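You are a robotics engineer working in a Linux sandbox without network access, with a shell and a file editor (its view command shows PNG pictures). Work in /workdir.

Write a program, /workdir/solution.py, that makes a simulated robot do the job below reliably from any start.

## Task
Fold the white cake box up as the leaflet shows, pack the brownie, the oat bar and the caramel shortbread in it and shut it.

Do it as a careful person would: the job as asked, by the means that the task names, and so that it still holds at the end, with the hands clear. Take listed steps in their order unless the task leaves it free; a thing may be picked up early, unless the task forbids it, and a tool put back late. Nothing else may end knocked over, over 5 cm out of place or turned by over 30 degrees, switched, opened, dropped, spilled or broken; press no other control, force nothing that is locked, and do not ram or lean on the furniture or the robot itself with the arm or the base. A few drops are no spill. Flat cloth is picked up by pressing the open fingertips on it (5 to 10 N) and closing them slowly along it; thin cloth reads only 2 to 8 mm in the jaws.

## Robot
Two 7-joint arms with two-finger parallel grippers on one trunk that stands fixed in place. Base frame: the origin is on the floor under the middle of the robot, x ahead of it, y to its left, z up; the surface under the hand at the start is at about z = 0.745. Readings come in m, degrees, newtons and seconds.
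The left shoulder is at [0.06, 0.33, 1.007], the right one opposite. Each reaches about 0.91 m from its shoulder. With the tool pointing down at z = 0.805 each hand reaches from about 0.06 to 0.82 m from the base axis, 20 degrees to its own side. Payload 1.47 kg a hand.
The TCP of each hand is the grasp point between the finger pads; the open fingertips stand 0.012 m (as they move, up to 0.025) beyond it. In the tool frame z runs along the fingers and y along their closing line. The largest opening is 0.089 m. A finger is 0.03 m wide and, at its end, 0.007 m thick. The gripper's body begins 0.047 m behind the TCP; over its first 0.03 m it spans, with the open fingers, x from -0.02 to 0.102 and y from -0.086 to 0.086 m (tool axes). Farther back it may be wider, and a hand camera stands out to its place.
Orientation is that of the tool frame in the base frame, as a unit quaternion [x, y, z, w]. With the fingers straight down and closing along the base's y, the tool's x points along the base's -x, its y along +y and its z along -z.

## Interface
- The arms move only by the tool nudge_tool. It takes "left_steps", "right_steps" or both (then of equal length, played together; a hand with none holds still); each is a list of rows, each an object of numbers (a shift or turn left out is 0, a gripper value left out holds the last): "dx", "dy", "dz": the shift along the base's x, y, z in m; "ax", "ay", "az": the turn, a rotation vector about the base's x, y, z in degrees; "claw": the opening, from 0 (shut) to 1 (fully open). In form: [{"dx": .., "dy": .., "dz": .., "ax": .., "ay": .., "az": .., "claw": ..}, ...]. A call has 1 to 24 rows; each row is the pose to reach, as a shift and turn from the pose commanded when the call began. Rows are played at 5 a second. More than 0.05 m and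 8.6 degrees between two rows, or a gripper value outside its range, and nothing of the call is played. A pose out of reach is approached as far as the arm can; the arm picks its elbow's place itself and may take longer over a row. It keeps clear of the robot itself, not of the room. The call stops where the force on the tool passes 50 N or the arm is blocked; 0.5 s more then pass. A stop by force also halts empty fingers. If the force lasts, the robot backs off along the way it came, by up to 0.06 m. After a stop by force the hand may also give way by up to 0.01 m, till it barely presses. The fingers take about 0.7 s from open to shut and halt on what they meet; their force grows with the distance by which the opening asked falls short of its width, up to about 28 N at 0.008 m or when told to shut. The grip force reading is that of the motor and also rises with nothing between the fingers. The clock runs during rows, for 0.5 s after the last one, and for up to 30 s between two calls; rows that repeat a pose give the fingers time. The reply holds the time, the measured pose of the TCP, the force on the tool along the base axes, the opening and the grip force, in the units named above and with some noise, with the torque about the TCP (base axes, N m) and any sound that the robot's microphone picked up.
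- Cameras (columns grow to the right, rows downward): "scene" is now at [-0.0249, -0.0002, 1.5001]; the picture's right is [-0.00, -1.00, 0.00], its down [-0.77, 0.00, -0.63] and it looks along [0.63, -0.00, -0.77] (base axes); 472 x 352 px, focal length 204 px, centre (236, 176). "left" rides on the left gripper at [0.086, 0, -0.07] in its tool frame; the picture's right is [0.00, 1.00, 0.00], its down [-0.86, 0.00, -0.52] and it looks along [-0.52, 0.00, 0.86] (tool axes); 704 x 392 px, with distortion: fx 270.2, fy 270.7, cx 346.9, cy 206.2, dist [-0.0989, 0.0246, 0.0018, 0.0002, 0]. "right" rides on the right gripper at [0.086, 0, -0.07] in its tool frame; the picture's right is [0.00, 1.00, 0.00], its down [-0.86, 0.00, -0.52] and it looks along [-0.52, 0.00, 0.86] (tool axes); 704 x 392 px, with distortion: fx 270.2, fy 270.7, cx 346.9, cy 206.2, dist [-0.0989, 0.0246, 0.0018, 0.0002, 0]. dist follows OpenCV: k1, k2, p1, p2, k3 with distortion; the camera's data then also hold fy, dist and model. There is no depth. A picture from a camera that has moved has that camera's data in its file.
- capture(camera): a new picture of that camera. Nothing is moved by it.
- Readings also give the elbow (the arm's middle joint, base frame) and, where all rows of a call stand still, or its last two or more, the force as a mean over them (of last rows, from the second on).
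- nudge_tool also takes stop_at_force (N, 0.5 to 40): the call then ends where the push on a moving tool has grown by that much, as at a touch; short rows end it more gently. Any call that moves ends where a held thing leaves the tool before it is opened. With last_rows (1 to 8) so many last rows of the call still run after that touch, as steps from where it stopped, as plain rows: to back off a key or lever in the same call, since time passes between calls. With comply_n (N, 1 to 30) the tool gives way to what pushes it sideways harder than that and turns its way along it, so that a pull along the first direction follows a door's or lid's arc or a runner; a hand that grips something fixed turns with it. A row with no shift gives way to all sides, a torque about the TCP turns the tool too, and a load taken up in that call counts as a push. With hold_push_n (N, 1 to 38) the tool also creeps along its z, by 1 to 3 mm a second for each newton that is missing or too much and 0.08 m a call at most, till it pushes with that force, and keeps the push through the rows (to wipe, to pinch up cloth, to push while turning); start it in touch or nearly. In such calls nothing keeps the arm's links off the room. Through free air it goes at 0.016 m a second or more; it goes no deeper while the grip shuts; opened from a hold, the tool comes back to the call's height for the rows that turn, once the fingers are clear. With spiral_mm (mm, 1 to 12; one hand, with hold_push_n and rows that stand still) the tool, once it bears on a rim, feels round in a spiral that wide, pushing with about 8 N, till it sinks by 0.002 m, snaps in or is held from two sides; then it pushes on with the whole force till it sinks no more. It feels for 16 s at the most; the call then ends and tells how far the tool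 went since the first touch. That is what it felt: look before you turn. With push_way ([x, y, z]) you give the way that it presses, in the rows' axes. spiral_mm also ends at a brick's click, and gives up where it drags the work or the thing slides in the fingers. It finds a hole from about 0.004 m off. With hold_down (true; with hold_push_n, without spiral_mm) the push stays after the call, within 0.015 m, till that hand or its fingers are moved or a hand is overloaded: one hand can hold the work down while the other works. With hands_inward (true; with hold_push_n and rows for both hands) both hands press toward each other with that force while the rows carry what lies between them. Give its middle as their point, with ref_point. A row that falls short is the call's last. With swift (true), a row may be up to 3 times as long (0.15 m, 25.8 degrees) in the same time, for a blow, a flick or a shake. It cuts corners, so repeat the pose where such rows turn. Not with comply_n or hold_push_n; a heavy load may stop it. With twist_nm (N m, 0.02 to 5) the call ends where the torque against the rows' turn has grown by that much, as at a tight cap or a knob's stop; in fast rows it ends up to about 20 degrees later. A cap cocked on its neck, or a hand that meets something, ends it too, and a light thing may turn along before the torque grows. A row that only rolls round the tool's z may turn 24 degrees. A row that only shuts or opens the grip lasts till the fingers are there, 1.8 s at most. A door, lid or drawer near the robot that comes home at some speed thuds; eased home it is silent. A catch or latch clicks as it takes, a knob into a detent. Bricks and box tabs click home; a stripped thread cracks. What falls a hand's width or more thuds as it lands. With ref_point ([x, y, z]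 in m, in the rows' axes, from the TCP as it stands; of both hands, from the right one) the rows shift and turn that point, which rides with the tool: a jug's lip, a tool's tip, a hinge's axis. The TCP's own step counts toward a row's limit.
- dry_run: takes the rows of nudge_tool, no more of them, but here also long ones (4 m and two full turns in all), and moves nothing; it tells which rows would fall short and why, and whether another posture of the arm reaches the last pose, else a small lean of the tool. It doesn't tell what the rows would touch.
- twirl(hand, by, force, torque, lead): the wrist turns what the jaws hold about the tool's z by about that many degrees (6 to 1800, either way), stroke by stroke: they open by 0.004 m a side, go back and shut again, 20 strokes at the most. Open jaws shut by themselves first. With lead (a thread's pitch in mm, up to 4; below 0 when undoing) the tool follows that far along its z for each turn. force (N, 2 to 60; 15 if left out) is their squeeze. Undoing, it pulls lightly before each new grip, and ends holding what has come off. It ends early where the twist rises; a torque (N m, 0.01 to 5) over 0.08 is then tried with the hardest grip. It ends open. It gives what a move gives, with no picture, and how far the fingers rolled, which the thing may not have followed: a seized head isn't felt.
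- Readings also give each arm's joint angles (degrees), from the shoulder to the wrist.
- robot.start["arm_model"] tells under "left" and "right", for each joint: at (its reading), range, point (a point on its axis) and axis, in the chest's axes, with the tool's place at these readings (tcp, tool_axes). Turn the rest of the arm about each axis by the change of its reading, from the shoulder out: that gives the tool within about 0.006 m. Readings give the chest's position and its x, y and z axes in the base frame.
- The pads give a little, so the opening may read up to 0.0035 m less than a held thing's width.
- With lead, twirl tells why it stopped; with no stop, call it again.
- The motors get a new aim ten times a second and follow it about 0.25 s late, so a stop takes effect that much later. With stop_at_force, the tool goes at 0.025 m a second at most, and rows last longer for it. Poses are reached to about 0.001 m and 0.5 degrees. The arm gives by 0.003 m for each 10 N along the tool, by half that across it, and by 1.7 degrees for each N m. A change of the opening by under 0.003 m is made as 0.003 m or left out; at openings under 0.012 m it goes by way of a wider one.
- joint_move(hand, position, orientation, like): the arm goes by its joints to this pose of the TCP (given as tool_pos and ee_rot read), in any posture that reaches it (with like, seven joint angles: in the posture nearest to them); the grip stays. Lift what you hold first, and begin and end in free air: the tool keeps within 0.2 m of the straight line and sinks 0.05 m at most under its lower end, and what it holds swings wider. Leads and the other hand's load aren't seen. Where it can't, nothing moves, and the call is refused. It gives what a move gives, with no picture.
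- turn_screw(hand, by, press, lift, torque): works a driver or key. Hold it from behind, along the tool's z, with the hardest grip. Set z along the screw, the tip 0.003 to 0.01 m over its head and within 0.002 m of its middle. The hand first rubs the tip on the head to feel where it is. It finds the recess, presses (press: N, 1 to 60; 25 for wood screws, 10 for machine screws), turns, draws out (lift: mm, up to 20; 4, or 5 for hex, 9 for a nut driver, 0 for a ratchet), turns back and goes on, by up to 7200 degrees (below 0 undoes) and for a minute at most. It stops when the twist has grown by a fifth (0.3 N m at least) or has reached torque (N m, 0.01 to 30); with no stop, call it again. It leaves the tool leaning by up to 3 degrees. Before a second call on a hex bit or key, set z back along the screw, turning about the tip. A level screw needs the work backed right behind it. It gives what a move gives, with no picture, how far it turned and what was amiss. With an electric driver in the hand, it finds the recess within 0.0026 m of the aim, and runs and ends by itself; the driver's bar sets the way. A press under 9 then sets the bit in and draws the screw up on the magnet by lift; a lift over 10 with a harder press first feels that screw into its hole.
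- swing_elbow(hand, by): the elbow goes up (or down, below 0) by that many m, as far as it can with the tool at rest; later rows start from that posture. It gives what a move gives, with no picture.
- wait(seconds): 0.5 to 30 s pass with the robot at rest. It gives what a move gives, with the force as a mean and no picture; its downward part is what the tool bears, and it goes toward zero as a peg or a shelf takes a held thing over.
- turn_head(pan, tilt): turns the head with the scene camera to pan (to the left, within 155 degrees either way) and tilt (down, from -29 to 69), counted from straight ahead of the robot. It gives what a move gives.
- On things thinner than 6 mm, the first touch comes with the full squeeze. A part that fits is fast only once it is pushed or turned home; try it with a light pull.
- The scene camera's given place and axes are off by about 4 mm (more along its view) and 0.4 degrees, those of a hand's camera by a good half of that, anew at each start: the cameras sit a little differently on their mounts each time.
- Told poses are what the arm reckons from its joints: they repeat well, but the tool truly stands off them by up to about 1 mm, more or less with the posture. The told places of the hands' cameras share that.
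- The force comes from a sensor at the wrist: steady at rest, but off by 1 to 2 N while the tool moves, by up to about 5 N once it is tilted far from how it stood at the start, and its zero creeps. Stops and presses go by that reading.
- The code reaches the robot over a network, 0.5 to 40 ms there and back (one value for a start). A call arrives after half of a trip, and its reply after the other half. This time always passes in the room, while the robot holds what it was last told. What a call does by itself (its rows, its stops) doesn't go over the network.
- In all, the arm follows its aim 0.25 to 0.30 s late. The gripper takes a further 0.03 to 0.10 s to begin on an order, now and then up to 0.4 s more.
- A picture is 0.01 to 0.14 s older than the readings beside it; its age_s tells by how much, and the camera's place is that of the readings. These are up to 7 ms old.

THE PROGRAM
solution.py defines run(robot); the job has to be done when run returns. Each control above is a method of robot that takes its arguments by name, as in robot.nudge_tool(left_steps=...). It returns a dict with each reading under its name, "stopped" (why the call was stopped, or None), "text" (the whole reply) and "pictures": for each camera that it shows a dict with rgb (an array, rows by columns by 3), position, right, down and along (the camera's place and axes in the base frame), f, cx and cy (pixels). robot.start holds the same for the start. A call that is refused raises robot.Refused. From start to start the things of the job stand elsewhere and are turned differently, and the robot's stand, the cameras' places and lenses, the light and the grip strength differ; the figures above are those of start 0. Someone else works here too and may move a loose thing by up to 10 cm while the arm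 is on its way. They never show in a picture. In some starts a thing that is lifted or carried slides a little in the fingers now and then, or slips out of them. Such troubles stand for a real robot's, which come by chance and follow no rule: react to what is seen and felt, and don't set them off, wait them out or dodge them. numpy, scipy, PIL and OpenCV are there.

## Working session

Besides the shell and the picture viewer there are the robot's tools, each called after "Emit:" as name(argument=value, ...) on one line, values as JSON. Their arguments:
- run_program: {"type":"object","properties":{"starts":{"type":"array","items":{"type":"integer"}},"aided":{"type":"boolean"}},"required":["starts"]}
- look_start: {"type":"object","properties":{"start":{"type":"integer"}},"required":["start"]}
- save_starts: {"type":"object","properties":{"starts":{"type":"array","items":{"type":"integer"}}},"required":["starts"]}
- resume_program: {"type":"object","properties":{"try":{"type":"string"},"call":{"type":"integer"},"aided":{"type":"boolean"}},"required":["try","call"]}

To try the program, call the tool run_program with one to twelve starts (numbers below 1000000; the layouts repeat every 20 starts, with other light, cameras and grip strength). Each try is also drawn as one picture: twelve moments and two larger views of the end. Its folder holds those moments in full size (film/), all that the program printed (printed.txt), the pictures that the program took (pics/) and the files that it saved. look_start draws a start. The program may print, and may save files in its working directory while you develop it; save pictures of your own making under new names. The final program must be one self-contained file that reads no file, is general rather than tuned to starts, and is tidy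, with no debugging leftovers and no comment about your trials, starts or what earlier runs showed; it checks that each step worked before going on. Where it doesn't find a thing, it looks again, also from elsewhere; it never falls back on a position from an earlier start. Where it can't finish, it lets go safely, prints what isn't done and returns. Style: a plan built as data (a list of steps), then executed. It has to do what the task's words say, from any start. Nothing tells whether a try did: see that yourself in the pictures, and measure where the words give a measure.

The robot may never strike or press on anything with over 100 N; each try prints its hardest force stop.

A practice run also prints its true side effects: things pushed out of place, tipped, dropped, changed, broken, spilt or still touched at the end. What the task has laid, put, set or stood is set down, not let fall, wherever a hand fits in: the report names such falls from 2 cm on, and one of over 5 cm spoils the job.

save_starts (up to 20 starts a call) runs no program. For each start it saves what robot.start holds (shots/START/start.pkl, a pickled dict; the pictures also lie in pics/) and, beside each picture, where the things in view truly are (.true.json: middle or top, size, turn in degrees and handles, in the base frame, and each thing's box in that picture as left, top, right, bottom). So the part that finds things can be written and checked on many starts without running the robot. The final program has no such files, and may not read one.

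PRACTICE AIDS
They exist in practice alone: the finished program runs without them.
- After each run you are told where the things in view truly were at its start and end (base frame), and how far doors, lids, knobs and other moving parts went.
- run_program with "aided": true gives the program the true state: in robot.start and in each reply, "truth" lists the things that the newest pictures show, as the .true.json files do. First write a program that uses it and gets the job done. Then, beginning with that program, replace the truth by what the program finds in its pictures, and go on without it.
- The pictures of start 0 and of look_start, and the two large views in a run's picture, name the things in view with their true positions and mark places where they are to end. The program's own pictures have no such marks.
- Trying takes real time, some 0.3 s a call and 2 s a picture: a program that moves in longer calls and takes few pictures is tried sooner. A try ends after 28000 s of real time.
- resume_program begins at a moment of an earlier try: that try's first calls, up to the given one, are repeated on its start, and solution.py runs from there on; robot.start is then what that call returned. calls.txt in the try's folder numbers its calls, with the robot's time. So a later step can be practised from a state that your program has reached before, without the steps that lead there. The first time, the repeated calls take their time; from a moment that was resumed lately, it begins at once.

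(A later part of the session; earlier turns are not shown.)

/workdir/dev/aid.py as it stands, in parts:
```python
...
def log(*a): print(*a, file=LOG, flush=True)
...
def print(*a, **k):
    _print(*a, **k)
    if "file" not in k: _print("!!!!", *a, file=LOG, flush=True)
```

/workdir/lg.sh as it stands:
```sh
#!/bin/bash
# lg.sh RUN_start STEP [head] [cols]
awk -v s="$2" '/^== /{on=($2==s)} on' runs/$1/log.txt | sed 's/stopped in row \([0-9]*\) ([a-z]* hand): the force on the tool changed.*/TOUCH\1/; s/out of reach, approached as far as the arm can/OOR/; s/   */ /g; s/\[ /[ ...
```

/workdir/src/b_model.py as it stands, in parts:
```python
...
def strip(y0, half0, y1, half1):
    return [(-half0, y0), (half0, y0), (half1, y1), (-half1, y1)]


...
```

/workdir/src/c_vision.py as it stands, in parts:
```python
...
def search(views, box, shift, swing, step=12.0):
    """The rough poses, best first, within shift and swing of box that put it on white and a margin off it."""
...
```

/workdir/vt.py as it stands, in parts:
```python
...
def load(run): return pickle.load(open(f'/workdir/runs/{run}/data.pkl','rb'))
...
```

```bash
cd /workdir; ./lg.sh 065_start62 15 40 260 | tail -8; grep -h "left the tool" runs/06[45]*/log.txt | cut -c1-250 | head -30
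```

```text
 319 564s L [-0.1 345. 198.7] F[0.3 0.1 0.1] w59.3/0 j7=-25 |[0 1 1] t0
 320 572s L [-0.1 289.3 152.3] F[0.2 1. 0.9] w3.1/7 j7=-26 T=0 |[0 1 1] t0
 321 577s L [0.3 261.8 159.2] F[1.5 -1.6 -0.4] w3.1/7 j7=24 T=71 |[0 1 1] t0
 322 578s L [0.2 271.3 160.9] F[-0.7 -1. -0.7] w3.1/7 j7=2 BW=29 lid=11 T=50 |[0 1 1] t0
 323 580s L [-0.2 270.5 226.2] F[0.1 -0. -0.3] w40.2/0 j7=4 |[0 1 1] t0
 324 582s L [0.2 330.1 250.5] F[0. 0.1 -0.1] j7=-23 |[0 1 1] t0
 325 584s R [17.4 44.3 149.4] F[0.3 -0.3 -0.8] j7=39 |[-1 1 1] t0
 look [479.5 142.5 2.8] err [0.4 -1.2 -0.2] 0.94 T=48.8-1.1 0.5s
 350 614s R [-38.8  26.   39.7] F[-0.4  0.3 -1.5] w47.6/2 j7=60  |[1 0 1] t0 stopped in row 3 (right hand): the held thing left the tool; the commanded pose is now the measured one
 403 678s R [ 164.6 -391.2   48.1] F[ 0.1  0.5 -1. ] w42.0/0 j7=73  |[1 0 1] t0 stopped in row 5 (right hand): the held thing left the tool; the commanded pose is now the measured one
 266 454s L [ -0.3 311.3 118.1] F[ 0.5 -0.2 -0.8] w2.7/25 j7=-57 BW=8 lid=25 T=-1 |[-1  0  1] t0 stopped in row 5 (left hand): the held thing left the tool; the commanded pose is now the measured one
 286 498s L [ 74.8 229.9 124.8] F[ 0.9  0.  -0.1] w30.0/2 j7=-35 lid=14 fWg=124 |[-2  1  1] t0 stopped in row 9 (left hand): the held thing left the tool; the commanded pose is now the measured one
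 386 650s R [ 164.9 -282.6   48.1] F[-0.5  0.1 -0.2] w42.3/0 j7=61  |[0 1 1] t0 stopped in row 8 (right hand): the held thing left the tool; the commanded pose is now the measured one
 445 719s R [ 126.2 -310.    48.1] F[-0.6  0.1 -0.2] w39.5/0 j7=29  |[0 1 1] t0 stopped in row 10 (right hand): the held thing left the tool; the commanded pose is now the measured one
```

```bash
cd /workdir; grep -h "OOR\|out of reach" runs/06[45]*/log.txt | sed 's/.*hand out of reach, approached as far as the arm can://' | sed 's/row [0-9]*//g' | cut -c1-110 | sort | uniq -c | sort -rn | head -20; echo; grep -h '!!!!' runs/06[45]*/log.txt | sort | uniq -c; ./lg.sh 065_start65 6 60 170
```

```text
      2   (: joint 1 at its end (1 is at the shoulder); short by 0.007 m and 0.0 degrees)
      1 !!!! pack the brownie: a pose is out of reach
      1   (: joint 1 at its end (1 is at the shoulder); short by 0.011 m and 0.0 degrees)

      9 !!!! END None
      1 !!!! FAILED 16 pack the brownie
      1 !!!! FAILED 6 raise the front wall
      1 !!!! FAILED 7 roll the front wall over the ears
      1 !!!! pack the brownie: a pose is out of reach
      1 !!!! pack the brownie: the brownie is not felt between the fingers
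      1 !!!! pack the brownie: the brownie meets something on its way
      2 !!!! pack the brownie: the fingers cannot get at the brownie
      1 !!!! pack the caramel shortbread: the caramel shortbread has slipped out of the fingers
      2 !!!! pack the oat bar: the oat bar has slipped out of the fingers
      3 !!!! raise the front wall: the flap slips off the fingers
      1 !!!! raise the front wall: the front wall stands at 1 degrees
      2 !!!! roll the front wall over the ears: the inner wall jams
      1 !!!! roll the front wall over the ears: the jaws do not hold the rolled wall
== 6 raise the front wall (after call 137)
 138 243s L [0.3 59.7 6.8] F[-0. 3.4 23.1] j7=58 fFE=84 |[1 1 1] t0
 look [480.3 218.3 -0.2] err [-1.3 -0.8 0.3] 0.88 0.4s
 142 248s R [0.2 -219.9 110.2] F[0.2 0.3 -0.1] j7=129 |[2 1 1] t0
 look [480.6 219.2 -0.3] err [-1. 0.1 0.3] 0.87 0.3s
 146 250s R [-0.3 -220.9 20. ] F[-0. 0.1 -0.1] j7=130 |[1 0 1] t0
 147 251s R [0.2 -220.4 4.5] F[0.1 0.4 0.2] j7=130 |[1 0 1] t0
 148 253s R [2.1 -214.8 0.2] F[-0.4 -3.9 7.7] j7=132 |[1 0 1] t0
 149 254s L [0.5 58.3 6.5] F[-0.6 7.8 22.9] j7=59 R [2.6 -213.4 0.1] F[-2.5 -8.7 9.7] j7=132 |[1 0 1] t0
 150 256s R [2.7 -213.4 0.1] F[-2. -12.1 8. ] j7=132 |[1 0 1] t0
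 151 257s R [2.7 -213.4 0.1] F[-1.2 -11.3 5.9] j7=132 |[1 0 1] t0
 152 258s R [2.7 -213.4 0.1] F[-0. -11.5 2.9] j7=132 |[1 0 1] t0
 153 258s R [2.7 -213.3 0.1] F[-0.5 -13.1 3.2] j7=133 |[1 0 1] t0
 154 262s R [1.3 -176.6 48.1] F[0.2 0.6 0.1] j7=134 IW=25 |[1 0 1] t0
 155 266s L [0.4 57.9 6.7] F[0.6 2.1 22.7] j7=58 R [-0.5 -219.8 42.3] F[0.1 0.5 -0.1] j7=130 |[1 0 1] t0
 156 266s R [-0.1 -219.9 70.1] F[0.2 1. 0.1] j7=130 |[1 0 1] t0
 look [481.2 219.7 -0.1] err [-0.6 1.1 0.4] 0.74 0.3s
 160 268s R [-0.2 -220.3 20.4] F[0.4 0.7 0.3] j7=130 |[1 -1 1] t0
 161 269s R [-0.6 -220.4 5.1] F[-0. 0.2 -0.1] j7=130 |[1 -1 1] t0
 162 271s R [1.3 -214.4 0.1] F[-0.5 -4. 7.8] j7=131 |[1 -1 1] t0
 163 272s L [-0.1 57.2 6.7] F[0.8 7.5 22. ] j7=59 R [1.9 -210.2 0.2] F[-0.5 -4.1 7. ] j7=132 |[1 -2 1] t0
 164 274s R [2.1 -209.3 0.3] F[-2.7 -11.6 9. ] j7=132 |[1 -2 1] t0
 165 275s R [2. -209.1 0.4] F[0.5 -9.8 4.4] j7=132 IW=26 |[1 -2 1] t0
 166 276s R [-0. -201.5 0.6] F[1. -2.8 1. ] j7=132 WT=5 IW=38 |[1 -2 1] t0
 167 278s R [0.8 -198.9 0.7] F[-0.1 -6.5 4.4] j7=132 WT=6 IW=41 |[1 -2 1] t0
 168 281s R [-0.4 -176.5 33.9] F[0.7 -1.4 -0.7] j7=134 FW=14 WT=11 IW=50 |[1 -2 1] t0
 169 284s L [-0.2 56.8 7. ] F[0.8 0.4 22.3] j7=58 R [-0. -219.5 28. ] F[0.1 0. -0.3] j7=130 FW=1 WT=2 IW=26 |[1 -2 1] t0
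 170 285s R [-0.4 -220.3 69.9] F[0.3 0.3 0.1] j7=129 |[1 -2 1] t0
 look [480.5 218.4 -0.2] err [-1.2 0.8 0.2] 0.74 0.3s
 174 286s R [-0.5 -220.3 20. ] F[0.3 0.5 0.2] j7=130 |[1 0 1] t0
 175 287s R [-0.4 -220.6 4.7] F[-0. 0.2 -0.2] j7=131 |[1 0 1] t0
 176 290s R [1.4 -214.1 0.2] F[0.5 -4.1 7.2] j7=132 |[1 0 1] t0
 177 291s L [0.5 57.9 7. ] F[-0.7 6.2 23.2] j7=59 R [1.6 -210.1 0.3] F[-0.3 -4.4 8.7] j7=132 |[1 0 1] t0
 178 292s R [1.9 -207.2 0.3] F[-1.1 -7.6 7.5] j7=132 IW=29 |[1 0 1] t0
 179 294s R [0.6 -202.1 0.4] F[0.4 -4.3 3. ] j7=133 WT=5 IW=36 |[1 -1 1] t0
 180 295s R [0.4 -198.2 0.9] F[-1.8 -6.7 5.2] j7=133 WT=6 IW=41 |[1 -1 1] t0
 181 297s R [1. -194.2 2.9] F[-1.8 -7.9 6.9] j7=133 IW=47 |[1 -1 1] t0
 182 300s R [-0.4 -174.1 31. ] F[-0.4 -1.9 -0.7] j7=134 FW=15 WT=11 IW=50 |[1 -1 1] t0
 183 303s L [0.4 57.2 6.9] F[0.7 0.4 22.6] j7=58 R [-0.6 -219.2 25.6] F[0.3 0.3 -0.3] j7=130 FW=2 WT=3 IW=26 |[1 -1 1] t0
 184 304s R [-0.7 -221.1 69.7] F[0.1 0.2 -0.4] j7=129 |[1 -1 1] t0
 look [480.4 217.6 -0.3] err [-1.2 0.2 0.1] 0.73 0.3s
!!!! raise the front wall: the flap slips off the fingers
 188 307s R [-1.1 -221.8 190.6] F[0.3 0.1 -0.2] j7=128 |[2 -1 1] t0
 189 310s L [-9.1 86.9 109.4] F[0. -0.5 0.7] j7=66 |[-2 1 1] t0
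 look [476.2 218.4 -0.3] err [-2.1 -0.2 0.1] 0.98 FW=1.9+5.6 WT=2.6+5.8 IW=26.1-18.1 0.4s
 193 312s L [0.2 60.9 99.4] F[-0.1 -0.5 0.7] j7=68 |[2 1 1] t0
 look [476.2 218.7 -0.3] err [-2.2 0.1 0. ] 0.98 0.3s
 197 313s L [0.6 61.1 69.6] F[-0.2 -0.2 0.4] j7=66 |[2 0 1] t0
 198 316s L [0.3 60.8 7.5] F[-0.5 -0.6 1. ] j7=59 |[2 0 1] t0
 199 318s L [0.3 60.7 6.9] F[-1.7 0.4 19.6] j7=58 |[2 0 1] t0
 200 319s L [0.3 60.7 6.8] F[-1.4 1.8 24.9] j7=58 |[2 0 1] t0
 201 319s L [0.3 60.7 6.8] F[-1.4 1.6 25. ] j7=58 |[2 0 1] t0
 202 320s L [0.3 60.7 6.8] F[0.1 3.4 24.2] j7=58 |[2 0 1] t0
 look [476.1 218.8 -0.4] err [-2.3 0.2 -0.1] 0.90 0.3s
 206 322s R [0.1 -220.9 110. ] F[0.1 0.4 0.3] j7=129 |[2 0 1] t0
 look [476. 218.4 -0.4] err [-2.3 -0.2 -0.1] 0.87 0.3s
 210 324s R [0.2 -220.8 3.7] F[0.1 0.3 0.4] j7=130 |[2 1 1] t0
 211 325s R [-0. -212.1 3.7] F[0.3 0.4 0. ] j7=131 |[2 0 1] t0
 212 326s R [0.5 -209.8 3.9] F[0.2 0.3 0.3] j7=131 |[2 0 1] t0
 213 327s R [-0.2 -206.9 4.1] F[-0.1 -0.1 0.3] j7=131 |[2 0 1] t0
```

```bash
cd /workdir; grep -l "T=-1 |.*left the tool" runs/06[45]*/log.txt;  ./lg.sh 065_start62 12 40 200; ./lg.sh 065_start62 13 40 200;  ./lg.sh 065_start62 14 8 200; grep -n "left the tool" -B2 -A3 runs/065_start62/calls.txt | head -20
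```

```text
runs/065_start62/log.txt
== 12 raise the back wall (after call 258)
 259 440s R [1.6 24.6 3.6] F[1.8 1.4 27.5] j7=38 |[-1 1 1] t0
 260 441s R [1.6 24.5 3.5] F[0.5 0.2 29.7] j7=38 |[-1 1 1] t0
 look [481.7 148.5 -0.3] err [0.3 -0.1 0.1] 0.96 0.3s
 264 445s L [-0.4 383.1 72.9] F[0. -0.4 0.1] w60.1/0 j7=-60 |[-1 1 1] t0
 265 453s L [-0.7 332.4 42.9] F[1.5 0.4 0.6] w5.9/6 j7=-62 lid=12 T=9 |[-1 1 1] t0
 266 454s L [-0.3 311.3 118.1] F[0.5 -0.2 -0.8] w2.7/25 j7=-57 BW=8 lid=25 T=-1 |[-1 0 1] t0 stopped in row 5 (left hand): the held thing left the tool; the commanded pose is now the measured one
 267 460s L [0.3 155.8 242.1] F[1.8 0.8 1.6] w2.7/25 j7=-10 BW=55 T=-2 |[0 -1 1] t0
 268 462s L [0.1 278.8 167.2] F[0.7 1.8 1.1] w3.1/26 j7=-49 BW=27 lid=18 T=-1 |[-1 -1 1] t0
 269 467s L [-0. 213.7 219.2] F[0.2 0.5 0.6] w3.1/25 j7=-29 BW=43 lid=21 |[-1 -2 1] t0
 270 468s L [0.7 278.3 166.9] F[0.4 1.4 1.5] w3.1/25 j7=-48 BW=28 lid=16 |[-1 -3 1] t0
 271 470s L [-0.3 317.6 204.7] F[0.5 -0.2 -0.3] w59.7/0 j7=-48 lid=13 |[-1 -3 1] t0
 look [483.2 143.7 -0.2] err [2. -1.3 0.2] 0.91 BW=28.4-0.2 lid=12.7+0.1 T=0.1+0.1 0.5s
== 13 fold the far wing (after call 274)
 275 473s R [0.6 29.6 3.8] F[-3.3 -0.5 27.4] j7=36 |[-2 1 1] t0
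 look [482.9 143.9 -0.2] err [1.7 -1.1 0.2] 0.93 0.3s
 279 474s L [60.5 328.6 193.5] F[0.4 -0.1 0. ] w59.7/0 j7=-44 |[-2 1 1] t0
 280 475s L [120. 328.8 193. ] F[0.2 -0.2 -0.1] w59.7/0 j7=-38 |[-2 1 1] t0
 281 479s L [117.8 238.1 113.6] F[-1.3 1. 0.6] w2.7/25 j7=-35 |[-2 1 1] t0
 282 485s L [79.5 214.4 140.3] F[2.5 0.6 0.6] w3.1/25 j7=-128 lid=14 fWg=94 |[-1 1 1] t0
 283 490s L [97.8 216.7 137.9] F[1.7 0.7 0.3] w2.7/25 j7=-94 fWg=63 |[-2 1 1] t0
 284 494s L [131.4 272.3 144. ] F[0.2 -0.6 0. ] w44.1/0 j7=-37 lid=13 fWg=61 |[-1 1 1] t0
 285 495s L [126.7 237. 122.9] F[0.1 -0.1 -0.2] w44.1/0 j7=-36 |[-1 1 1] t0
 286 498s L [74.8 229.9 124.8] F[0.9 0. -0.1] w30.0/2 j7=-35 lid=14 fWg=124 |[-2 1 1] t0 stopped in row 9 (left hand): the held thing left the tool; the commanded pose is now the measured one
 287 499s L [74.3 231.4 124. ] F[1.4 0.4 0.5] w30.0/2 j7=-36 |[-2 1 1] t0
 288 502s L [61.2 239.4 115.7] F[2.7 2. 0.7] w5.9/27 j7=-37 lid=13 fWg=172 |[-4 -1 2] t0
 289 505s L [110.3 234.8 122. ] F[-0.1 -0.3 -0.4] w44.5/0 j7=-36 fWg=90 |[-3 0 1] t0
 290 507s L [101. 328.4 192.7] F[0.2 -0.5 0.1] w44.5/0 j7=-40 |[-3 0 1] t0
 look [480.3 142.7 3.5] err [0.6 -1. 0.1] 0.92 fWg=89.7-2.9 0.5s
== 14 fold the near wing (after call 293)
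 294 510s R [5.5 31. 4.2] F[0.7 0.1 27.8] j7=34 |[0 1 1] t0
 295 511s R [5.5 31. 4.2] F[2.1 -0.1 30. ] j7=34 |[0 1 1] t0
 look [480.5 142.8 3.5] err [0.7 -0.9 0.1] 0.93 0.4s
 299 513s L [61. 327.7 194.9] F[0.2 -0.4 0. ] w59.7/0 j7=-44 |[0 1 1] t0
 300 520s L [-86. 326.6 195.3] F[0.3 -0.3 0.2] w59.7/0 j7=-145 |[-1 1 1] t0
 301 522s L [-119.8 327.1 195.1] F[0.3 -0.1 0. ] w59.7/0 j7=-168 |[-1 1 1] t0
 302 531s L [-117.3 237.4 115. ] F[-1.2 1.6 1.4] w3.1/6 j7=-164 |[-1 0 1] t0
```

```bash
cd /workdir; for r in runs/06[45]*/; do r=$(basename $r); echo "-- $r"; ./lg.sh $r 7 40 130 | awk 'NR==2 || (NR>=8 && NR<=11) || /click/' | sed 's/j7=[0-9]* //; s/|.*t0//'; done
```

```text
-- 064_start40
 look [480. 146.8 0.5] err [-0.2 -0.4 0.5] 0.88 0.2s
 178 308s R [36.8 -82.4 25. ] F[-0.1 5.4 8.5] w20.3/18 WT=31
 179 309s R [36.7 -84.8 21.9] F[-0.8 2.1 6.2] w15.1/16 nS=87 IW=124 WT=44
 180 311s R [36.9 -84.7 15.1] F[-1. 3.5 3.1] w16.8/2 fS=87 WT=45
 181 312s R [36.8 -87.9 13. ] F[-2.3 1.3 1.2] w9.3/23 IW=122 WT=58
 192 327s R [38.7 -88.6 13.1] F[1.4 -0.5 -0.2] w9.6/10 nS=89 fS=89 IW=99 WT=81  heard: click, click
-- 064_start46
-- 064_start50
 look [485.7 157.3 0.7] err [-0.4 2.7 -0.1] 0.79 0.2s
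 193 330s R [37.5 -89. 24.5] F[-2. -6. 11.5] w13.3/9 IW=106 WT=66 nFE=91 nS=88 fFE=91 fS=88 
 194 331s R [37.4 -90.7 23.6] F[-0.6 -7.4 10.3] w9.4/19 IW=111 WT=69 nFE=90 fFE=90 
 195 334s R [37.7 -87.7 14.3] F[-0.4 0. 3. ] w16.6/2 IW=107 WT=63 FW=89 
 196 336s R [38. -90.7 13.1] F[-1.5 -4.2 2.9] w9.4/20 IW=116 
 205 349s R [38.3 -88.2 13.2] F[2. 0.8 0.6] w9.7/12 IW=100 WT=80 nS=89 fS=89  heard: click, click
-- 064_start54
 look [458. 146.9 0.1] err [-0.2 -1.5 -0.1] 0.85 0.2s
 179 308s R [36.3 -83. 26.6] F[-1.7 2.4 10.7] w17.2/20 IW=125 WT=36 
 180 309s R [36.4 -85.8 23.8] F[0.2 1. 7. ] w12.0/28 WT=49 nS=87 fS=87 
 181 311s R [36.7 -84.9 16. ] F[-1.5 2.4 2.9] w16.9/1 IW=123 WT=47 
 182 312s R [36.9 -87.3 14.4] F[-2.5 1. 1.9] w9.1/28 IW=122 WT=58 
 196 330s R [38. -88.9 14. ] F[0.2 -0.3 -0.1] w9.6/4 IW=98 WT=82  heard: click, click
-- 065_start61
 look [482.1 147. -1.4] err [-0.6 -0.6 0.2] 0.84 0.3s
 182 300s R [36.1 -82.8 26.6] F[-1. 3.1 10.8] w19.5/23 WT=31 IW=126 fS=86 
 183 302s R [36.2 -86.8 22.3] F[-0.7 -0. 5.7] w11.6/21 WT=51 IW=124 
 184 304s R [36.7 -86.3 14.5] F[-0.9 2.5 2. ] w16.5/1 nS=88 WT=48 IW=122 fS=88 
 185 305s R [36.7 -88.2 13.1] F[-1.9 1.8 0.2] w9.2/27 WT=58 
 196 320s R [38.5 -89.3 12.9] F[0.7 0.1 -0.5] w9.6/10 nS=89 WT=80 IW=100 fS=89  heard: click, click
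-- 065_start62
 look [478.5 147.5 -0. ] err [0.1 -2.1 -0.3] 0.83 0.3s
 173 289s R [35.7 -80.7 26.7] F[0.4 5.4 9.4] w19.1/20 nS=86 FW=90 WT=31 IW=126 
 174 290s R [35.9 -83.7 23.8] F[0.3 4. 6.2] w14.0/19 WT=45 IW=124 
 175 292s R [37. -83.9 16.7] F[-0.5 4.1 3.6] w16.4/2 nS=88 WT=47 IW=123 fS=88 
 176 294s R [37.5 -86.2 13.9] F[-0.4 3.4 1.5] w9.4/28 WT=58 IW=122 
 187 309s R [38.8 -88.9 13.5] F[1.5 0.5 0.3] w9.7/9 nS=89 WT=80 IW=100 fS=89  heard: click, click
-- 065_start63
 178 293s L [0.2 60. 7.6] F[-1.1 2.2 25.9] 
 186 301s R [35.5 -193.8 75.6] F[0.1 0.2 0.1] w60.0/0 
 187 306s R [35.8 -85.6 64.5] F[-0.9 -0.5 2.9] w55.2/0 FW=90 fFE=90 WT=18 nFE=90 IW=62 
 188 307s R [35.9 -81.6 62.2] F[-0.2 -0.7 3.1] w52.8/0 IW=64 
 189 312s R [35.4 -77.8 29.9] F[0.3 0.4 2.8] w30.8/1 FW=89 WT=14 IW=123 
 206 336s R [38.3 -89.1 12.2] F[-2.5 -0.1 0.2] w9.6/4 WT=80 IW=100  heard: click, click
-- 065_start65
 look [476.7 217.8 -0. ] err [-1.7 -0.6 0.3] 0.86 0.3s
 230 357s R [35.5 -83.1 26.7] F[0.1 3.7 10. ] w19.2/22 WT=31 IW=126 fS=86 
 231 358s R [35.5 -87.2 22.3] F[-1.4 -0.6 7.5] w10.9/22 nS=87 WT=52 IW=124 
 232 360s R [36.2 -86.1 14.1] F[-0.8 3.1 2.2] w16.0/1 WT=48 IW=122 fS=88 
 233 362s R [36. -88.5 12.8] F[-2.1 1.6 0.8] w9.3/27 WT=58 
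 245 378s R [37.9 -89.3 12.6] F[1.5 1.1 0. ] w9.6/11 nS=89 WT=80 IW=101 fS=89  heard: click, click
-- 065_start66
 look [429.6 152.7 -2.8] err [-0.9 -1.7 0.1] 0.85 0.3s
 177 289s R [34.5 -81.7 25.2] F[-0.3 6.6 7.9] w19.9/21 nS=86 fS=86 WT=31 IW=126 
 178 290s R [34.3 -85.3 21.2] F[-1.2 3.2 3.9] w12.3/18 WT=49 IW=124 
 179 292s R [35.9 -85.5 15.5] F[-0.8 3.6 2.9] w16.4/1 nS=88 fS=88 IW=123 
 180 294s R [35.9 -87.1 13.9] F[-0.5 2.9 0.3] w9.1/24 WT=58 IW=122 
 194 310s R [36.9 -89. 13.3] F[1.2 1.1 -0.1] w9.5/8 nS=89 fS=89 WT=80 IW=100  heard: click, click
-- 065_start67
 look [414.7 186.3 -2.4] err [0.1 -0.9 -0.3] 0.82 0.3s
 182 296s R [35.8 -82.7 26. ] F[1. 4.5 10.3] w19.6/24 WT=30 fS=86 IW=126 
 183 298s R [35.7 -86.5 21.6] F[1.1 0.9 5.8] w11.7/20 WT=50 IW=124 nS=87 
 184 300s R [36.5 -85.5 14.5] F[-0.4 2.6 3.1] w16.5/1 WT=48 fS=88 IW=123 
 185 301s R [36.5 -88. 12.8] F[0.6 2.1 0.2] w9.2/28 WT=58 IW=122 
 198 317s R [37.5 -88.8 12.5] F[1.8 -0.2 0.1] w9.7/10 WT=80 fS=89 IW=100 nS=89  heard: click, click
-- 065_start68
 look [415.1 144.6 2.1] err [0.1 -4.6 0.1] 0.82 0.3s
 185 302s R [35.3 -79.9 25.6] F[-0.5 7.6 8.1] w18.0/27 nS=87 WT=34 
 186 303s R [35.3 -84.3 21.8] F[0.8 5.1 2.9] w9.7/21 IW=123 WT=55 fS=87 
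 187 305s R [36.9 -85.5 15.2] F[-0.4 3.5 1.8] w16.9/2 nS=88 IW=122 WT=53 
 188 307s R [36.6 -85.1 14. ] F[0.1 6.3 0.6] w9.4/28 WT=58 
 199 321s R [38.4 -88.7 13.8] F[1.3 0.2 0. ] w9.7/10 nS=89 IW=98 WT=82 fS=89  heard: click, click
-- 065_start77
 look [435. 175.6 -0.1] err [0.2 -1.8 -0. ] 0.84 0.3s
 175 289s R [35.9 -80.5 26.5] F[1.1 7.5 7.3] w21.6/17 FW=90 WT=26 IW=127 
 176 290s R [35.9 -83.1 23.4] F[0.7 5.6 4.1] w17.3/20 WT=38 IW=125 
!!!! roll the front wall over the ears: the jaws do not hold the rolled wall
 177 292s R [35.7 -83. 24.4] F[-0.7 0.4 1.8] w38.0/0 FW=89 WT=30 IW=116 
```

```bash
cd /workdir; cat > jt.py <<'E'
import pickle,sys,glob,numpy as np
np.set_printoptions(precision=0,suppress=True,linewidth=200)
s=pickle.load(open('shots/0/start.pkl','rb'))
print([j['range'] for j in s['arm_model']['right']['joints']] if isinstance(s['arm_model']['right'],dict) and 'joints' in s['arm_model']['right'] else s['arm_model']['right'])
for r in sorted(glob.glob('runs/06[45]*/data.pkl')):
    D=pickle.load(open(r,'rb'))
    for d in D:
        if d['step'].startswith('pack the br') and d['kind']=='cakes':
            print(r[5:16],np.array(d['reply']['right_tool_pos'])*1000,np.array(d['reply']['right_joint angles']),np.array(d['reply']['right_elbow'])*1000)
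E
python3 jt.py | cut -c1-400; cat kin.py | head -50
```

```text
{'at': [-65.29, -39.15, 52.17, 127.18, 30.34, 80.78, 154.32], 'range': [[-175.0, 175.0], [-116.0, 118.0], [-175.0, 175.0], [-3.0, 181.0], [-175.0, 175.0], [-95.0, 178.0], [-175.0, 175.0]], 'point': [[0.06, -0.33, 0.0], [0.06, -0.33, 0.0], [-0.0173, -0.1619, 0.2272], [0.0308, -0.1673, 0.2475], [0.3621, -0.2832, 0.2587], [0.3621, -0.2832, 0.2587], [0.4306, -0.3161, 0.1617]], 'axis': [[0.0, 0.0, 1.0]
064_start40 [ 601. -200.  985.] [  1.   0.  14. 123. -12.  32.  24.] [ 113. -316. 1300.]
064_start40 [ 572. -275.  852.] [ -6.  17.  12. 116.  -5.  47. -22.] [ 195. -332. 1272.]
064_start40 [ 566. -278.  864.] [ -6.  15.  12. 117.  -4.  49. -24.] [ 185. -331. 1277.]
064_start40 [ 599. -200.  984.] [ -0.   0.  15. 123. -13.  32.  24.] [ 112. -316. 1300.]
064_start40 [ 568. -277.  844.] [ -7.  17.  13. 118.  -6.  46. -25.] [ 194. -333. 1273.]
064_start40 [437. 174. 867.] [ 39.  38.  19.  82. -14.  62.  60.] [ 220. -178. 1207.]
064_start50 [ 600. -200.  985.] [ 12.   0.   3. 123. -12.  32.  24.] [ 112. -316. 1300.]
064_start50 [ 828. -340.  855.] [-1. 59.  1. 50. -2. 55.  4.] [ 339. -334. 1112.]
064_start50 [443. 188. 870.] [ 55.  33.   2.  90. -19.  50.  69.] [ 174. -161. 1224.]
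064_start54 [ 600. -199.  986.] [ -8.   0.  24. 123. -12.  32.  24.] [ 112. -317. 1300.]
064_start54 [ 637. -178.  853.] [ -3.  33.  22.  94. -14.  56.  54.] [ 260. -322. 1227.]
064_start54 [437. 175. 868.] [ 30.  41.  32.  82. -22.  64.  64.] [ 240. -193. 1200.]
065_start61 [ 601. -200.  986.] [-16.   0.  31. 123. -13.  32.  24.] [ 112. -317. 1300.]
065_start61 [ 642. -116.  852.] [ -2.  40.  30.  86. -21.  61.  52.] [ 282. -312. 1204.]
065_start61 [440. 173. 867.] [ 27.  42.  36.  81. -26.  65.  67.] [ 249. -198. 1195.]
065_start62 [ 612. -186. 1032.] [-10.  -1.  25. 117.  -6.  36.  17.] [ 107. -315. 1301.]
065_start62 [ 626. -177.  897.] [-11.  29.  30.  94. -12.  61. -20.] [ 245. -339. 1240.]
065_start62 [ 600. -201.  985.] [-11.   0.  26. 123. -12.  32.  24.] [ 112. -317. 1300.]
065_start62 [ 615. -192.  853.] [-11.  30.  29. 100. -17.  54. -16.] [ 246. -340. 1239.]
065_start62 [438. 166. 868.] [ 32.  38.  27.  84. -18.  62.  60.] [ 231. -193. 1208.]
065_start63 [ 601. -200.  984.] [  7.   0.   8. 123. -12.  32.  23.] [ 113. -316. 1300.]
065_start63 [ 622. -229.  852.] [  5.  26.   6. 102.  -4.  52.  25.] [ 235. -309. 1247.]
065_start63 [434. 172. 866.] [ 40.  37.  18.  84. -12.  61.  61.] [ 215. -179. 1211.]
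065_start65 [ 600. -201.  985.] [ -4.   0.  19. 123. -12.  32.  24.] [ 112. -317. 1300.]
065_start65 [ 552. -257.  852.] [ -8.  14.  17. 120.  -6.  46.   2.] [ 181. -331. 1279.]
065_start65 [443. 207. 867.] [ 40.  46.  24.  70. -18.  68.  63.] [ 234. -159. 1177.]
065_start66 [ 600. -200.  985.] [ 13.   0.   2. 123. -12.  32.  24.] [ 111. -316. 1300.]
065_start66 [ 656. -242.  852.] [  6.  32.   4.  92.  -2.  56. -12.] [ 258. -307. 1228.]
065_start66 [420. 177. 867.] [46. 36. 11. 85. -8. 61. 58.] [ 199. -170. 1216.]
065_start67 [ 599. -199.  985.] [103.   3. -88. 124.  -6.  31.  20.] [ 107. -301. 1299.]
065_start67 [ 519. -200.  985.] [113. -10. -93. 113. -11.  67.  24.] [ 130. -359. 1295.]
065_start67 [566. -59. 851.] [ 162.  -42. -122.   98.  -40.   63.   36.] [ 282. -354. 1204.]
065_start67 [ 600. -199.  985.] [119. -63. -75. 117. -82.  77.  62.] [ 228. -527. 1154.]
065_start67 [ 520. -200.  984.] [123. -62. -73. 108. -58.  95.  57.] [ 240. -512. 1158.]
065_start67 [560.  29. 985.] [165. -56. -92.  85. -67.  87.  70.] [ 309. -343. 1170.]
065_start67 [ 600. -200.  986.] [118. -61. -76. 117. -80.  75.  61.] [ 223. -525. 1162.]
065_start67 [ 520. -200.  986.] [123. -60. -74. 108. -57.  94.  56.] [ 236. -510. 1165.]
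065_start67 [561.  29. 985.] [165. -54. -93.  86. -66.  86.  70.] [ 305. -341. 1176.]
065_start68 [ 601. -200.  985.] [  6.   0.   9. 123. -12.  32.  24.] [ 113. -316. 1300.]
065_start68 [ 521. -200.  985.] [  7.   1.   9. 113.  -0.  66.  16.] [ 116. -315. 1299.]
065_start68 [ 433. -200.  852.] [  9.  -4.  10. 142.   1.  42. -21.] [  89. -316. 1303.]
065_start68 [397. 170. 867.] [ 42.  32.  18.  91. -11.  59.  59.] [ 197. -185. 1228.]
import pickle,glob,numpy as np
exec(''.join(open(f).read() for f in sorted(glob.glob('src/*.py'))))
from scipy.optimize import least_squares
S=pickle.load(open('shots/0/start.pkl','rb'))
def fk(hand,q):
    m=S['arm_model'][hand]; R=Rotation.identity(); t=np.zeros(3); pts=[]
    for a0,p,ax,a in zip(m['at'],m['point'],m['axis'],q):
        p=np.array(p)*1000; pts.append(R.apply(p)+t); r=turn(unit(np.array(ax)),a-a0); t=t+R.apply(p-r.apply(p)); R=R*r
    o=np.array([0,0,1007.])
    return R.apply(np.array(m['tcp'])*1000)+t+o, R*Rotation.from_matrix(np.array(m['tool_axes']).T), np.array(pts)+o
def ik(hand,pose,q0,fix=None):
    def f(q):
        p,R,_=fk(hand,q); r=np.r_[p-pose.position,(R*pose.rotation.inv()).as_rotvec()*300]
        return np.r_[r,0.003*(q-q0)] if fix is None else np.r_[r,q[fix[0]]-fix[1]]
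    s=least_squares(f,q0); return s.x,np.linalg.norm(s.fun[:6])
if __name__=='__main__':
    np.set_printoptions(precision=0,suppress=True,linewidth=200)
    for run in ('056_start0','056_start17'):
        D=pickle.load(open(f'runs/{run}/data.pkl','rb'))
        d=[d for d in D if 'near wing' in d['step']][0]; r=d['reply']; q=np.array(r['left_joint angles']); print(q,fk('left',q)[0],r['left_tool_pos'],r['left_elbow'])
        job=Job.__new__(Job); job.box=d['box']
        crease,along,normal=lid_frame(job.box['back wall'],job.box['lid']); flap=np.array([-1.,0,0])
        def tool(t): return aim(-cs(t)@np.array([along,flap]),flap)
        def gripping(angle,width=0.0,tilt=14,out=36,up=134):
            tw=turn(np.cross(flap,normal),angle); return job.at(crease+along*up+flap*81.7+tw.apply(flap*out),tw*tool(tilt),width)
        for a in (0,126):
            qq,_=ik('left',gripping(a),q)
            for j3 in list(np.arange(0,-141,-20))+list(np.arange(20,141,20)):
                if j3 in(0,20): q2=qq
                q2,e=ik('left',gripping(a),q2,(2,j3)); print(a,q2,round(e,1),fk('left',q2)[2][3])
        break
```

```bash
cd /workdir; cat > jt.py <<'E'
import pickle,sys,glob,numpy as np
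np.set_printoptions(precision=0,suppress=True,linewidth=200)
R={}
for r in sorted(glob.glob('runs/06[45]*/data.pkl')):
    D=pickle.load(open(r,'rb')); last={}
    for d in D: last[d['step']]=d
    for s,d in last.items(): R.setdefault(s,[]).append((r[14:16],d['reply']['left_joint angles'],d['reply']['right_joint angles']))
for s,v in R.items():
    print(s[:14].ljust(14),'L1',np.array([x[1][0] for x in v]).astype(int),'R1',np.array([x[2][0] for x in v]).astype(int))
D=pickle.load(open('runs/065_start67/data.pkl','rb'))
for d in D:
    if 'side' in d['step'] or 'ear' in d['step'] or 'front' in d['step'] or 'slide' in d['step']: print(d['step'][:20],np.array(d['reply']['right_tool_pos'])*1000,np.array(d['reply']['right_joint angles']))
E
python3 jt.py | cut -c1-200
```

```text
find the blank L1 [ 4 11 14  8 -1  4 12  0 11  3 12 -3] R1 [16 25 15 27 24 24 22 25 24 26 19 33]
slide the blan L1 [ -8   2 -11   8  -1   3   4  -1   3   3  -2   4] R1 [30 38 37 28 18 25 36 28 37 21 43 22]
fold the far s L1 [-3  1 -7  7  1  5  5  0  2  1 -5  3] R1 [42 48 47 41 35 40 46 45 47 40 49 38]
fold the near  L1 [-6  1 -8  7  1  5  5  0  2  0 -4  3] R1 [19 36 27 20  7 15 27 19 32 18 38 13]
fold the near  L1 [ -6   0 -11   6   1   4   5  -1   0  -1  -6   1] R1 [ 21  40  31  19  12  18  28  30  34 102  27  31]
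fold the far f L1 [ -5   0 -11   6   1   4   5  -1   0  -1  -6   1] R1 [22 40 30 18 14 18 27 29 35 84 29 30]
raise the fron L1 [ -5   0 -11   6   1   4   5  -1   0  -1  -5   1] R1 [ 28  46  40  24  18  24  35  34  40 114  34  38]
roll the front L1 [-1 -5  8  4  7  7  0  2 -2  0  1] R1 [24 31 20 17 21 28 31 34 74 29 37]
fold the near  L1 [ -3 -13   3  -5   1   1  -1   0   0  -5] R1 [34 41 30 27 29 39 34 42 77 39]
fold the far b L1 [ 8  0 12  7  9  9  6  9 10  7] R1 [34 41 30 27 29 39 34 42 76 39]
lift the lid   L1 [ -9 -14  -3  -9  -8  -7 -10  -9  -9 -16] R1 [19 26 15 13 15 22 20 26 71 23]
raise the back L1 [-34 -42 -26 -34 -33 -28 -36 -29 -27 -29] R1 [19 25 14 12 14 21 20 25 72 22]
fold the far w L1 [-33 -40 -28 -35 -33 -31 -35 -29 -30 -30] R1 [19 25 14 12 13 21 20 25 72 23]
fold the near  L1 [-118 -115 -119 -118 -123 -118 -114 -120 -123 -132] R1 [20 25 15 13 12 22 20 25 72 23]
fold the tuck  L1 [-107  -97 -109 -102 -115 -102 -101 -113 -115 -125] R1 [17 27 11  8 11 22 18 27 78 22]
pack the brown L1 [-107  -97 -109 -102 -115 -102 -101 -113 -115 -125] R1 [ 39  55  30  27  32  39  39  46 165  42]
pack the oat b L1 [-107  -97 -109 -102 -115 -102 -101 -113 -125] R1 [35 52 23 20 25 42 36 39 42]
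pack the caram L1 [-107  -97 -109 -102 -115 -102 -101 -113 -125] R1 [35 51 10 29 32 48 43 36 45]
shut the lid   L1 [-117 -112 -119 -118 -119 -117 -115 -117 -120] R1 [  0  40 -23 -17  -7  29   7   0  21]
slide the box  L1 [ 8  0  2 -2  0] R1 [39 45 53 92 48]
slide the blank to t [416.  80. 839.] [ 31.  19.  17. 119.  -1.  34.  64.]
slide the blank to t [413.  63. 838.] [ 22.  18.  25. 121.  -1.  36.  44.]
slide the blank to t [412.  66. 839.] [ 21.  18.  26. 121.  -1.  36.  45.]
fold the far side up [415. 164. 867.] [ 40.  24.  12. 109.  13.  32. 133.]
fold the far side up [413. 164. 775.] [ 40.  34.  13. 112.  15.  18. 128.]
fold the far side up [413. 164. 775.] [ 40.  34.  13. 112.  16.  18. 128.]
fold the near side u [257. 208. 868.] [ 35.  32.  42. 100. -26.  58. -91.]
fold the near side u [257. 208. 868.] [ 35.  32.  42. 100. -26.  58. -91.]
fold the near side u [292. 170. 868.] [ 18.  24.  49. 116. -24.  40. -98.]
fold the near front  [350.  24. 889.] [ 24.   4.  27. 127.  -2.  50.  54.]
fold the near front  [350.  24. 889.] [ 24.   4.  27. 127.  -2.  50.  54.]
fold the near front  [367.  99. 881.] [102.  24. -52. 112.  21.  54.  46.]
fold the far front e [367.  99. 881.] [102.  24. -52. 112.  21.  54.  46.]
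fold the far front e [457.  94. 881.] [ 84.  36. -48.  94.  30.  65.  26.]
raise the front wall [457.  94. 881.] [ 84.  36. -48.  94.  30.  65.  26.]
raise the front wall [407. -35. 879.] [120.  29. -86. 127.  38.  56. 105.]
raise the front wall [407.  25. 899.] [115.  31. -78. 116.  36.  61. 112.]
roll the front wall  [407.  25. 899.] [115.  31. -78. 116.  36.  61. 112.]
roll the front wall  [454.  97. 882.] [ 74.  40. -42.  84.  34.  77.  29.]
slide the box to the [417. 181. 869.] [ 96.  44. -56.  93.  49.  60. 118.]
slide the box to the [415. 182. 774.] [ 93.  52. -49.  95.  58.  51. 112.]
fold the near back e [513.  92. 869.] [ 78.  45. -54.  88.  52.  69. 105.]
fold the near back e [497. 109. 774.] [ 77.  53. -48.  90.  58.  60. 100.]
fold the near back e [498. 107. 774.] [ 77.  52. -48.  90.  58.  60. 100.]
fold the far back ea [498. 107. 774.] [ 77.  52. -48.  90.  58.  60. 100.]
fold the far back ea [499. 106. 774.] [ 77.  52. -48.  90.  58.  60. 100.]
fold the near wing [459. 174. 769.] [ 72.  43. -28. 101.  74.  36.  -8.]
fold the near wing [459. 174. 769.] [ 72.  43. -28. 101.  74.  36.  -8.]
```

```bash
cd /workdir; cat > errs.py <<'E'
import sys,glob,re,numpy as np
np.set_printoptions(precision=1,suppress=True,linewidth=200)
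R={}
for pat in sys.argv[1:]:
  for r in sorted(glob.glob(f'runs/{pat}*/log.txt')):
    for l in open(r):
        if l.startswith('=='): s=int(l.split()[1]); name=l[3:24].strip()
        m=re.search(r'look.*err \[(.*?)\] ([\d.]+)(.*)',l)
        if m: R.setdefault((s,name,'=' in m[3]),[]).append((*map(float,m[1].split()),float(m[2]),int(r.split('start')[1].split('/')[0])))
for k in sorted(R):
    a=np.array(R[k]); w=np.abs(a[:,:2]).max(1).argmax()
    print(k[1].ljust(21),'end' if k[2] else '   ',len(a),'mean',a[:,:3].mean(0),'sd',a[:,:3].std(0),'worst',a[w,:3],int(a[w,4]),'sup>=%.2f'%a[:,3].min())
E
python3 errs.py 064 065
```

```text
1 slide the blank to      31 mean [-0.4 -0.2  0. ] sd [0.6 1.  0.1] worst [-2.1 -0.6  0.4] 65 sup>=0.95
2 fold the far side u     24 mean [-0.8  0.2  0. ] sd [0.7 1.  0.2] worst [-2.4  0.2  0.4] 65 sup>=0.93
2 fold the far side u end 12 mean [-0.5 -0.4  0.1] sd [0.7 0.9 0.2] worst [-0.4 -1.9 -0.1] 68 sup>=0.90
3 fold the near side      24 mean [-0.  -0.8 -0. ] sd [0.9 1.2 0.2] worst [-0.3 -3.6  0.1] 68 sup>=0.77
3 fold the near side  end 12 mean [ 0.1 -0.5  0. ] sd [0.9 1.3 0.2] worst [-0.6 -2.9  0.4] 68 sup>=0.79
4 fold the near front     24 mean [ 0.  -0.6  0. ] sd [0.8 1.  0.1] worst [-0.8 -2.4 -0.1] 66 sup>=0.83
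4 fold the near front end 12 mean [-0.4 -0.8  0. ] sd [0.7 1.  0.2] worst [-1.4 -2.4  0.1] 66 sup>=0.81
5 fold the far front      12 mean [-0.4 -0.8  0. ] sd [0.7 0.9 0.2] worst [-1.4 -2.2  0.1] 66 sup>=0.82
5 fold the far front  end 12 mean [ 0.3 -0.7 -0.1] sd [0.7 0.8 0.2] worst [-0.2 -1.9  0.1] 66 sup>=0.78
6 raise the front wal     42 mean [ 0.1 -0.3  0. ] sd [1.1 1.8 0.2] worst [1.4 5.5 0.2] 46 sup>=0.73
6 raise the front wal end 14 mean [-0.4 -1.2  0. ] sd [0.9 1.5 0.2] worst [ 0.1 -4.4  0. ] 68 sup>=0.79
7 roll the front wall     15 mean [-0.4 -0.9  0. ] sd [0.5 1.5 0.2] worst [ 0.1 -4.6  0.1] 68 sup>=0.74
7 roll the front wall end 12 mean [-0.3 -0.7  0. ] sd [0.7 0.9 0.2] worst [ 0.4 -2.2 -0.3] 68 sup>=0.87
8 slide the box to th     10 mean [-0.1 -1.2  0. ] sd [0.8 0.5 0.1] worst [ 0.4 -1.9 -0.1] 68 sup>=0.84
9 fold the near back      20 mean [-0.2  0.1  0.1] sd [0.7 1.  0.2] worst [0.3 1.7 0.4] 50 sup>=0.84
9 fold the near back  end 10 mean [-0.4  0.4  0.1] sd [0.8 1.1 0.2] worst [0.4 2.4 0.3] 50 sup>=0.83
10 fold the far back      10 mean [-0.3  0.5  0.1] sd [0.8 1.1 0.2] worst [0.4 2.4 0.3] 50 sup>=0.83
10 fold the far back  end 10 mean [-0.1  0.3  0.1] sd [0.8 0.9 0.1] worst [ 1.9 -1.2  0.1] 67 sup>=0.84
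11 lift the lid (afte     20 mean [ 0.  -1.2  0.1] sd [0.6 0.6 0.1] worst [-0.2 -2.3 -0. ] 66 sup>=0.93
11 lift the lid (afte end 10 mean [-0.1 -0.8  0.1] sd [0.5 0.7 0.1] worst [ 0.2 -1.9 -0. ] 68 sup>=0.94
12 raise the back wal     10 mean [-0.1 -0.8  0.1] sd [0.4 0.8 0.1] worst [ 0.1 -2.  -0.1] 68 sup>=0.94
12 raise the back wal end 10 mean [ 0.6 -1.   0.2] sd [1.2 1.  0.2] worst [ 1.  -2.6 -0. ] 68 sup>=0.85
13 fold the far wing      10 mean [ 0.6 -1.   0.1] sd [1.2 0.9 0.2] worst [ 1.2 -2.4 -0. ] 68 sup>=0.86
13 fold the far wing  end 10 mean [-0.6 -0.8 -0.1] sd [0.8 0.8 0.2] worst [-2.2 -0.5 -0.3] 65 sup>=0.88
14 fold the near wing     10 mean [-0.6 -0.9 -0.1] sd [0.9 0.8 0.2] worst [-2.3 -0.6 -0.2] 65 sup>=0.89
14 fold the near wing end 10 mean [-0.6 -0.6  0.2] sd [0.8 0.9 0.2] worst [ 0.  -2.1 -0.1] 68 sup>=0.89
15 fold the tuck (aft     10 mean [-0.5 -0.7  0.2] sd [1.  1.  0.3] worst [ 0.6 -2.5  0.1] 68 sup>=0.89
15 fold the tuck (aft end 10 mean [-0.4 -0.5  0.1] sd [0.7 0.7 0.1] worst [-1.4 -0.4  0.3] 65 sup>=0.90
16 pack the brownie (     38 mean [-0.3 -0.7  0.1] sd [0.9 0.9 0.1] worst [ 0.7 -3.1  0.1] 68 sup>=0.84
17 pack the oat bar (     31 mean [-0.6 -0.9  0.1] sd [0.9 1.  0.2] worst [ 0.7 -3.4  0.2] 68 sup>=0.88
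18 pack the caramel s     29 mean [-0.4 -0.5  0.1] sd [0.9 1.  0.1] worst [ 0.7 -3.1  0.1] 68 sup>=0.85
19 shut the lid (afte     9 mean [-0.6 -1.5  0.1] sd [0.8 1.4 0.2] worst [-0.5 -4.2  0.1] 68 sup>=0.87
19 shut the lid (afte end 27 mean [-1.4  0.   0.6] sd [1.4 1.2 0.6] worst [-3.2  1.8  0.6] 40 sup>=0.78
```

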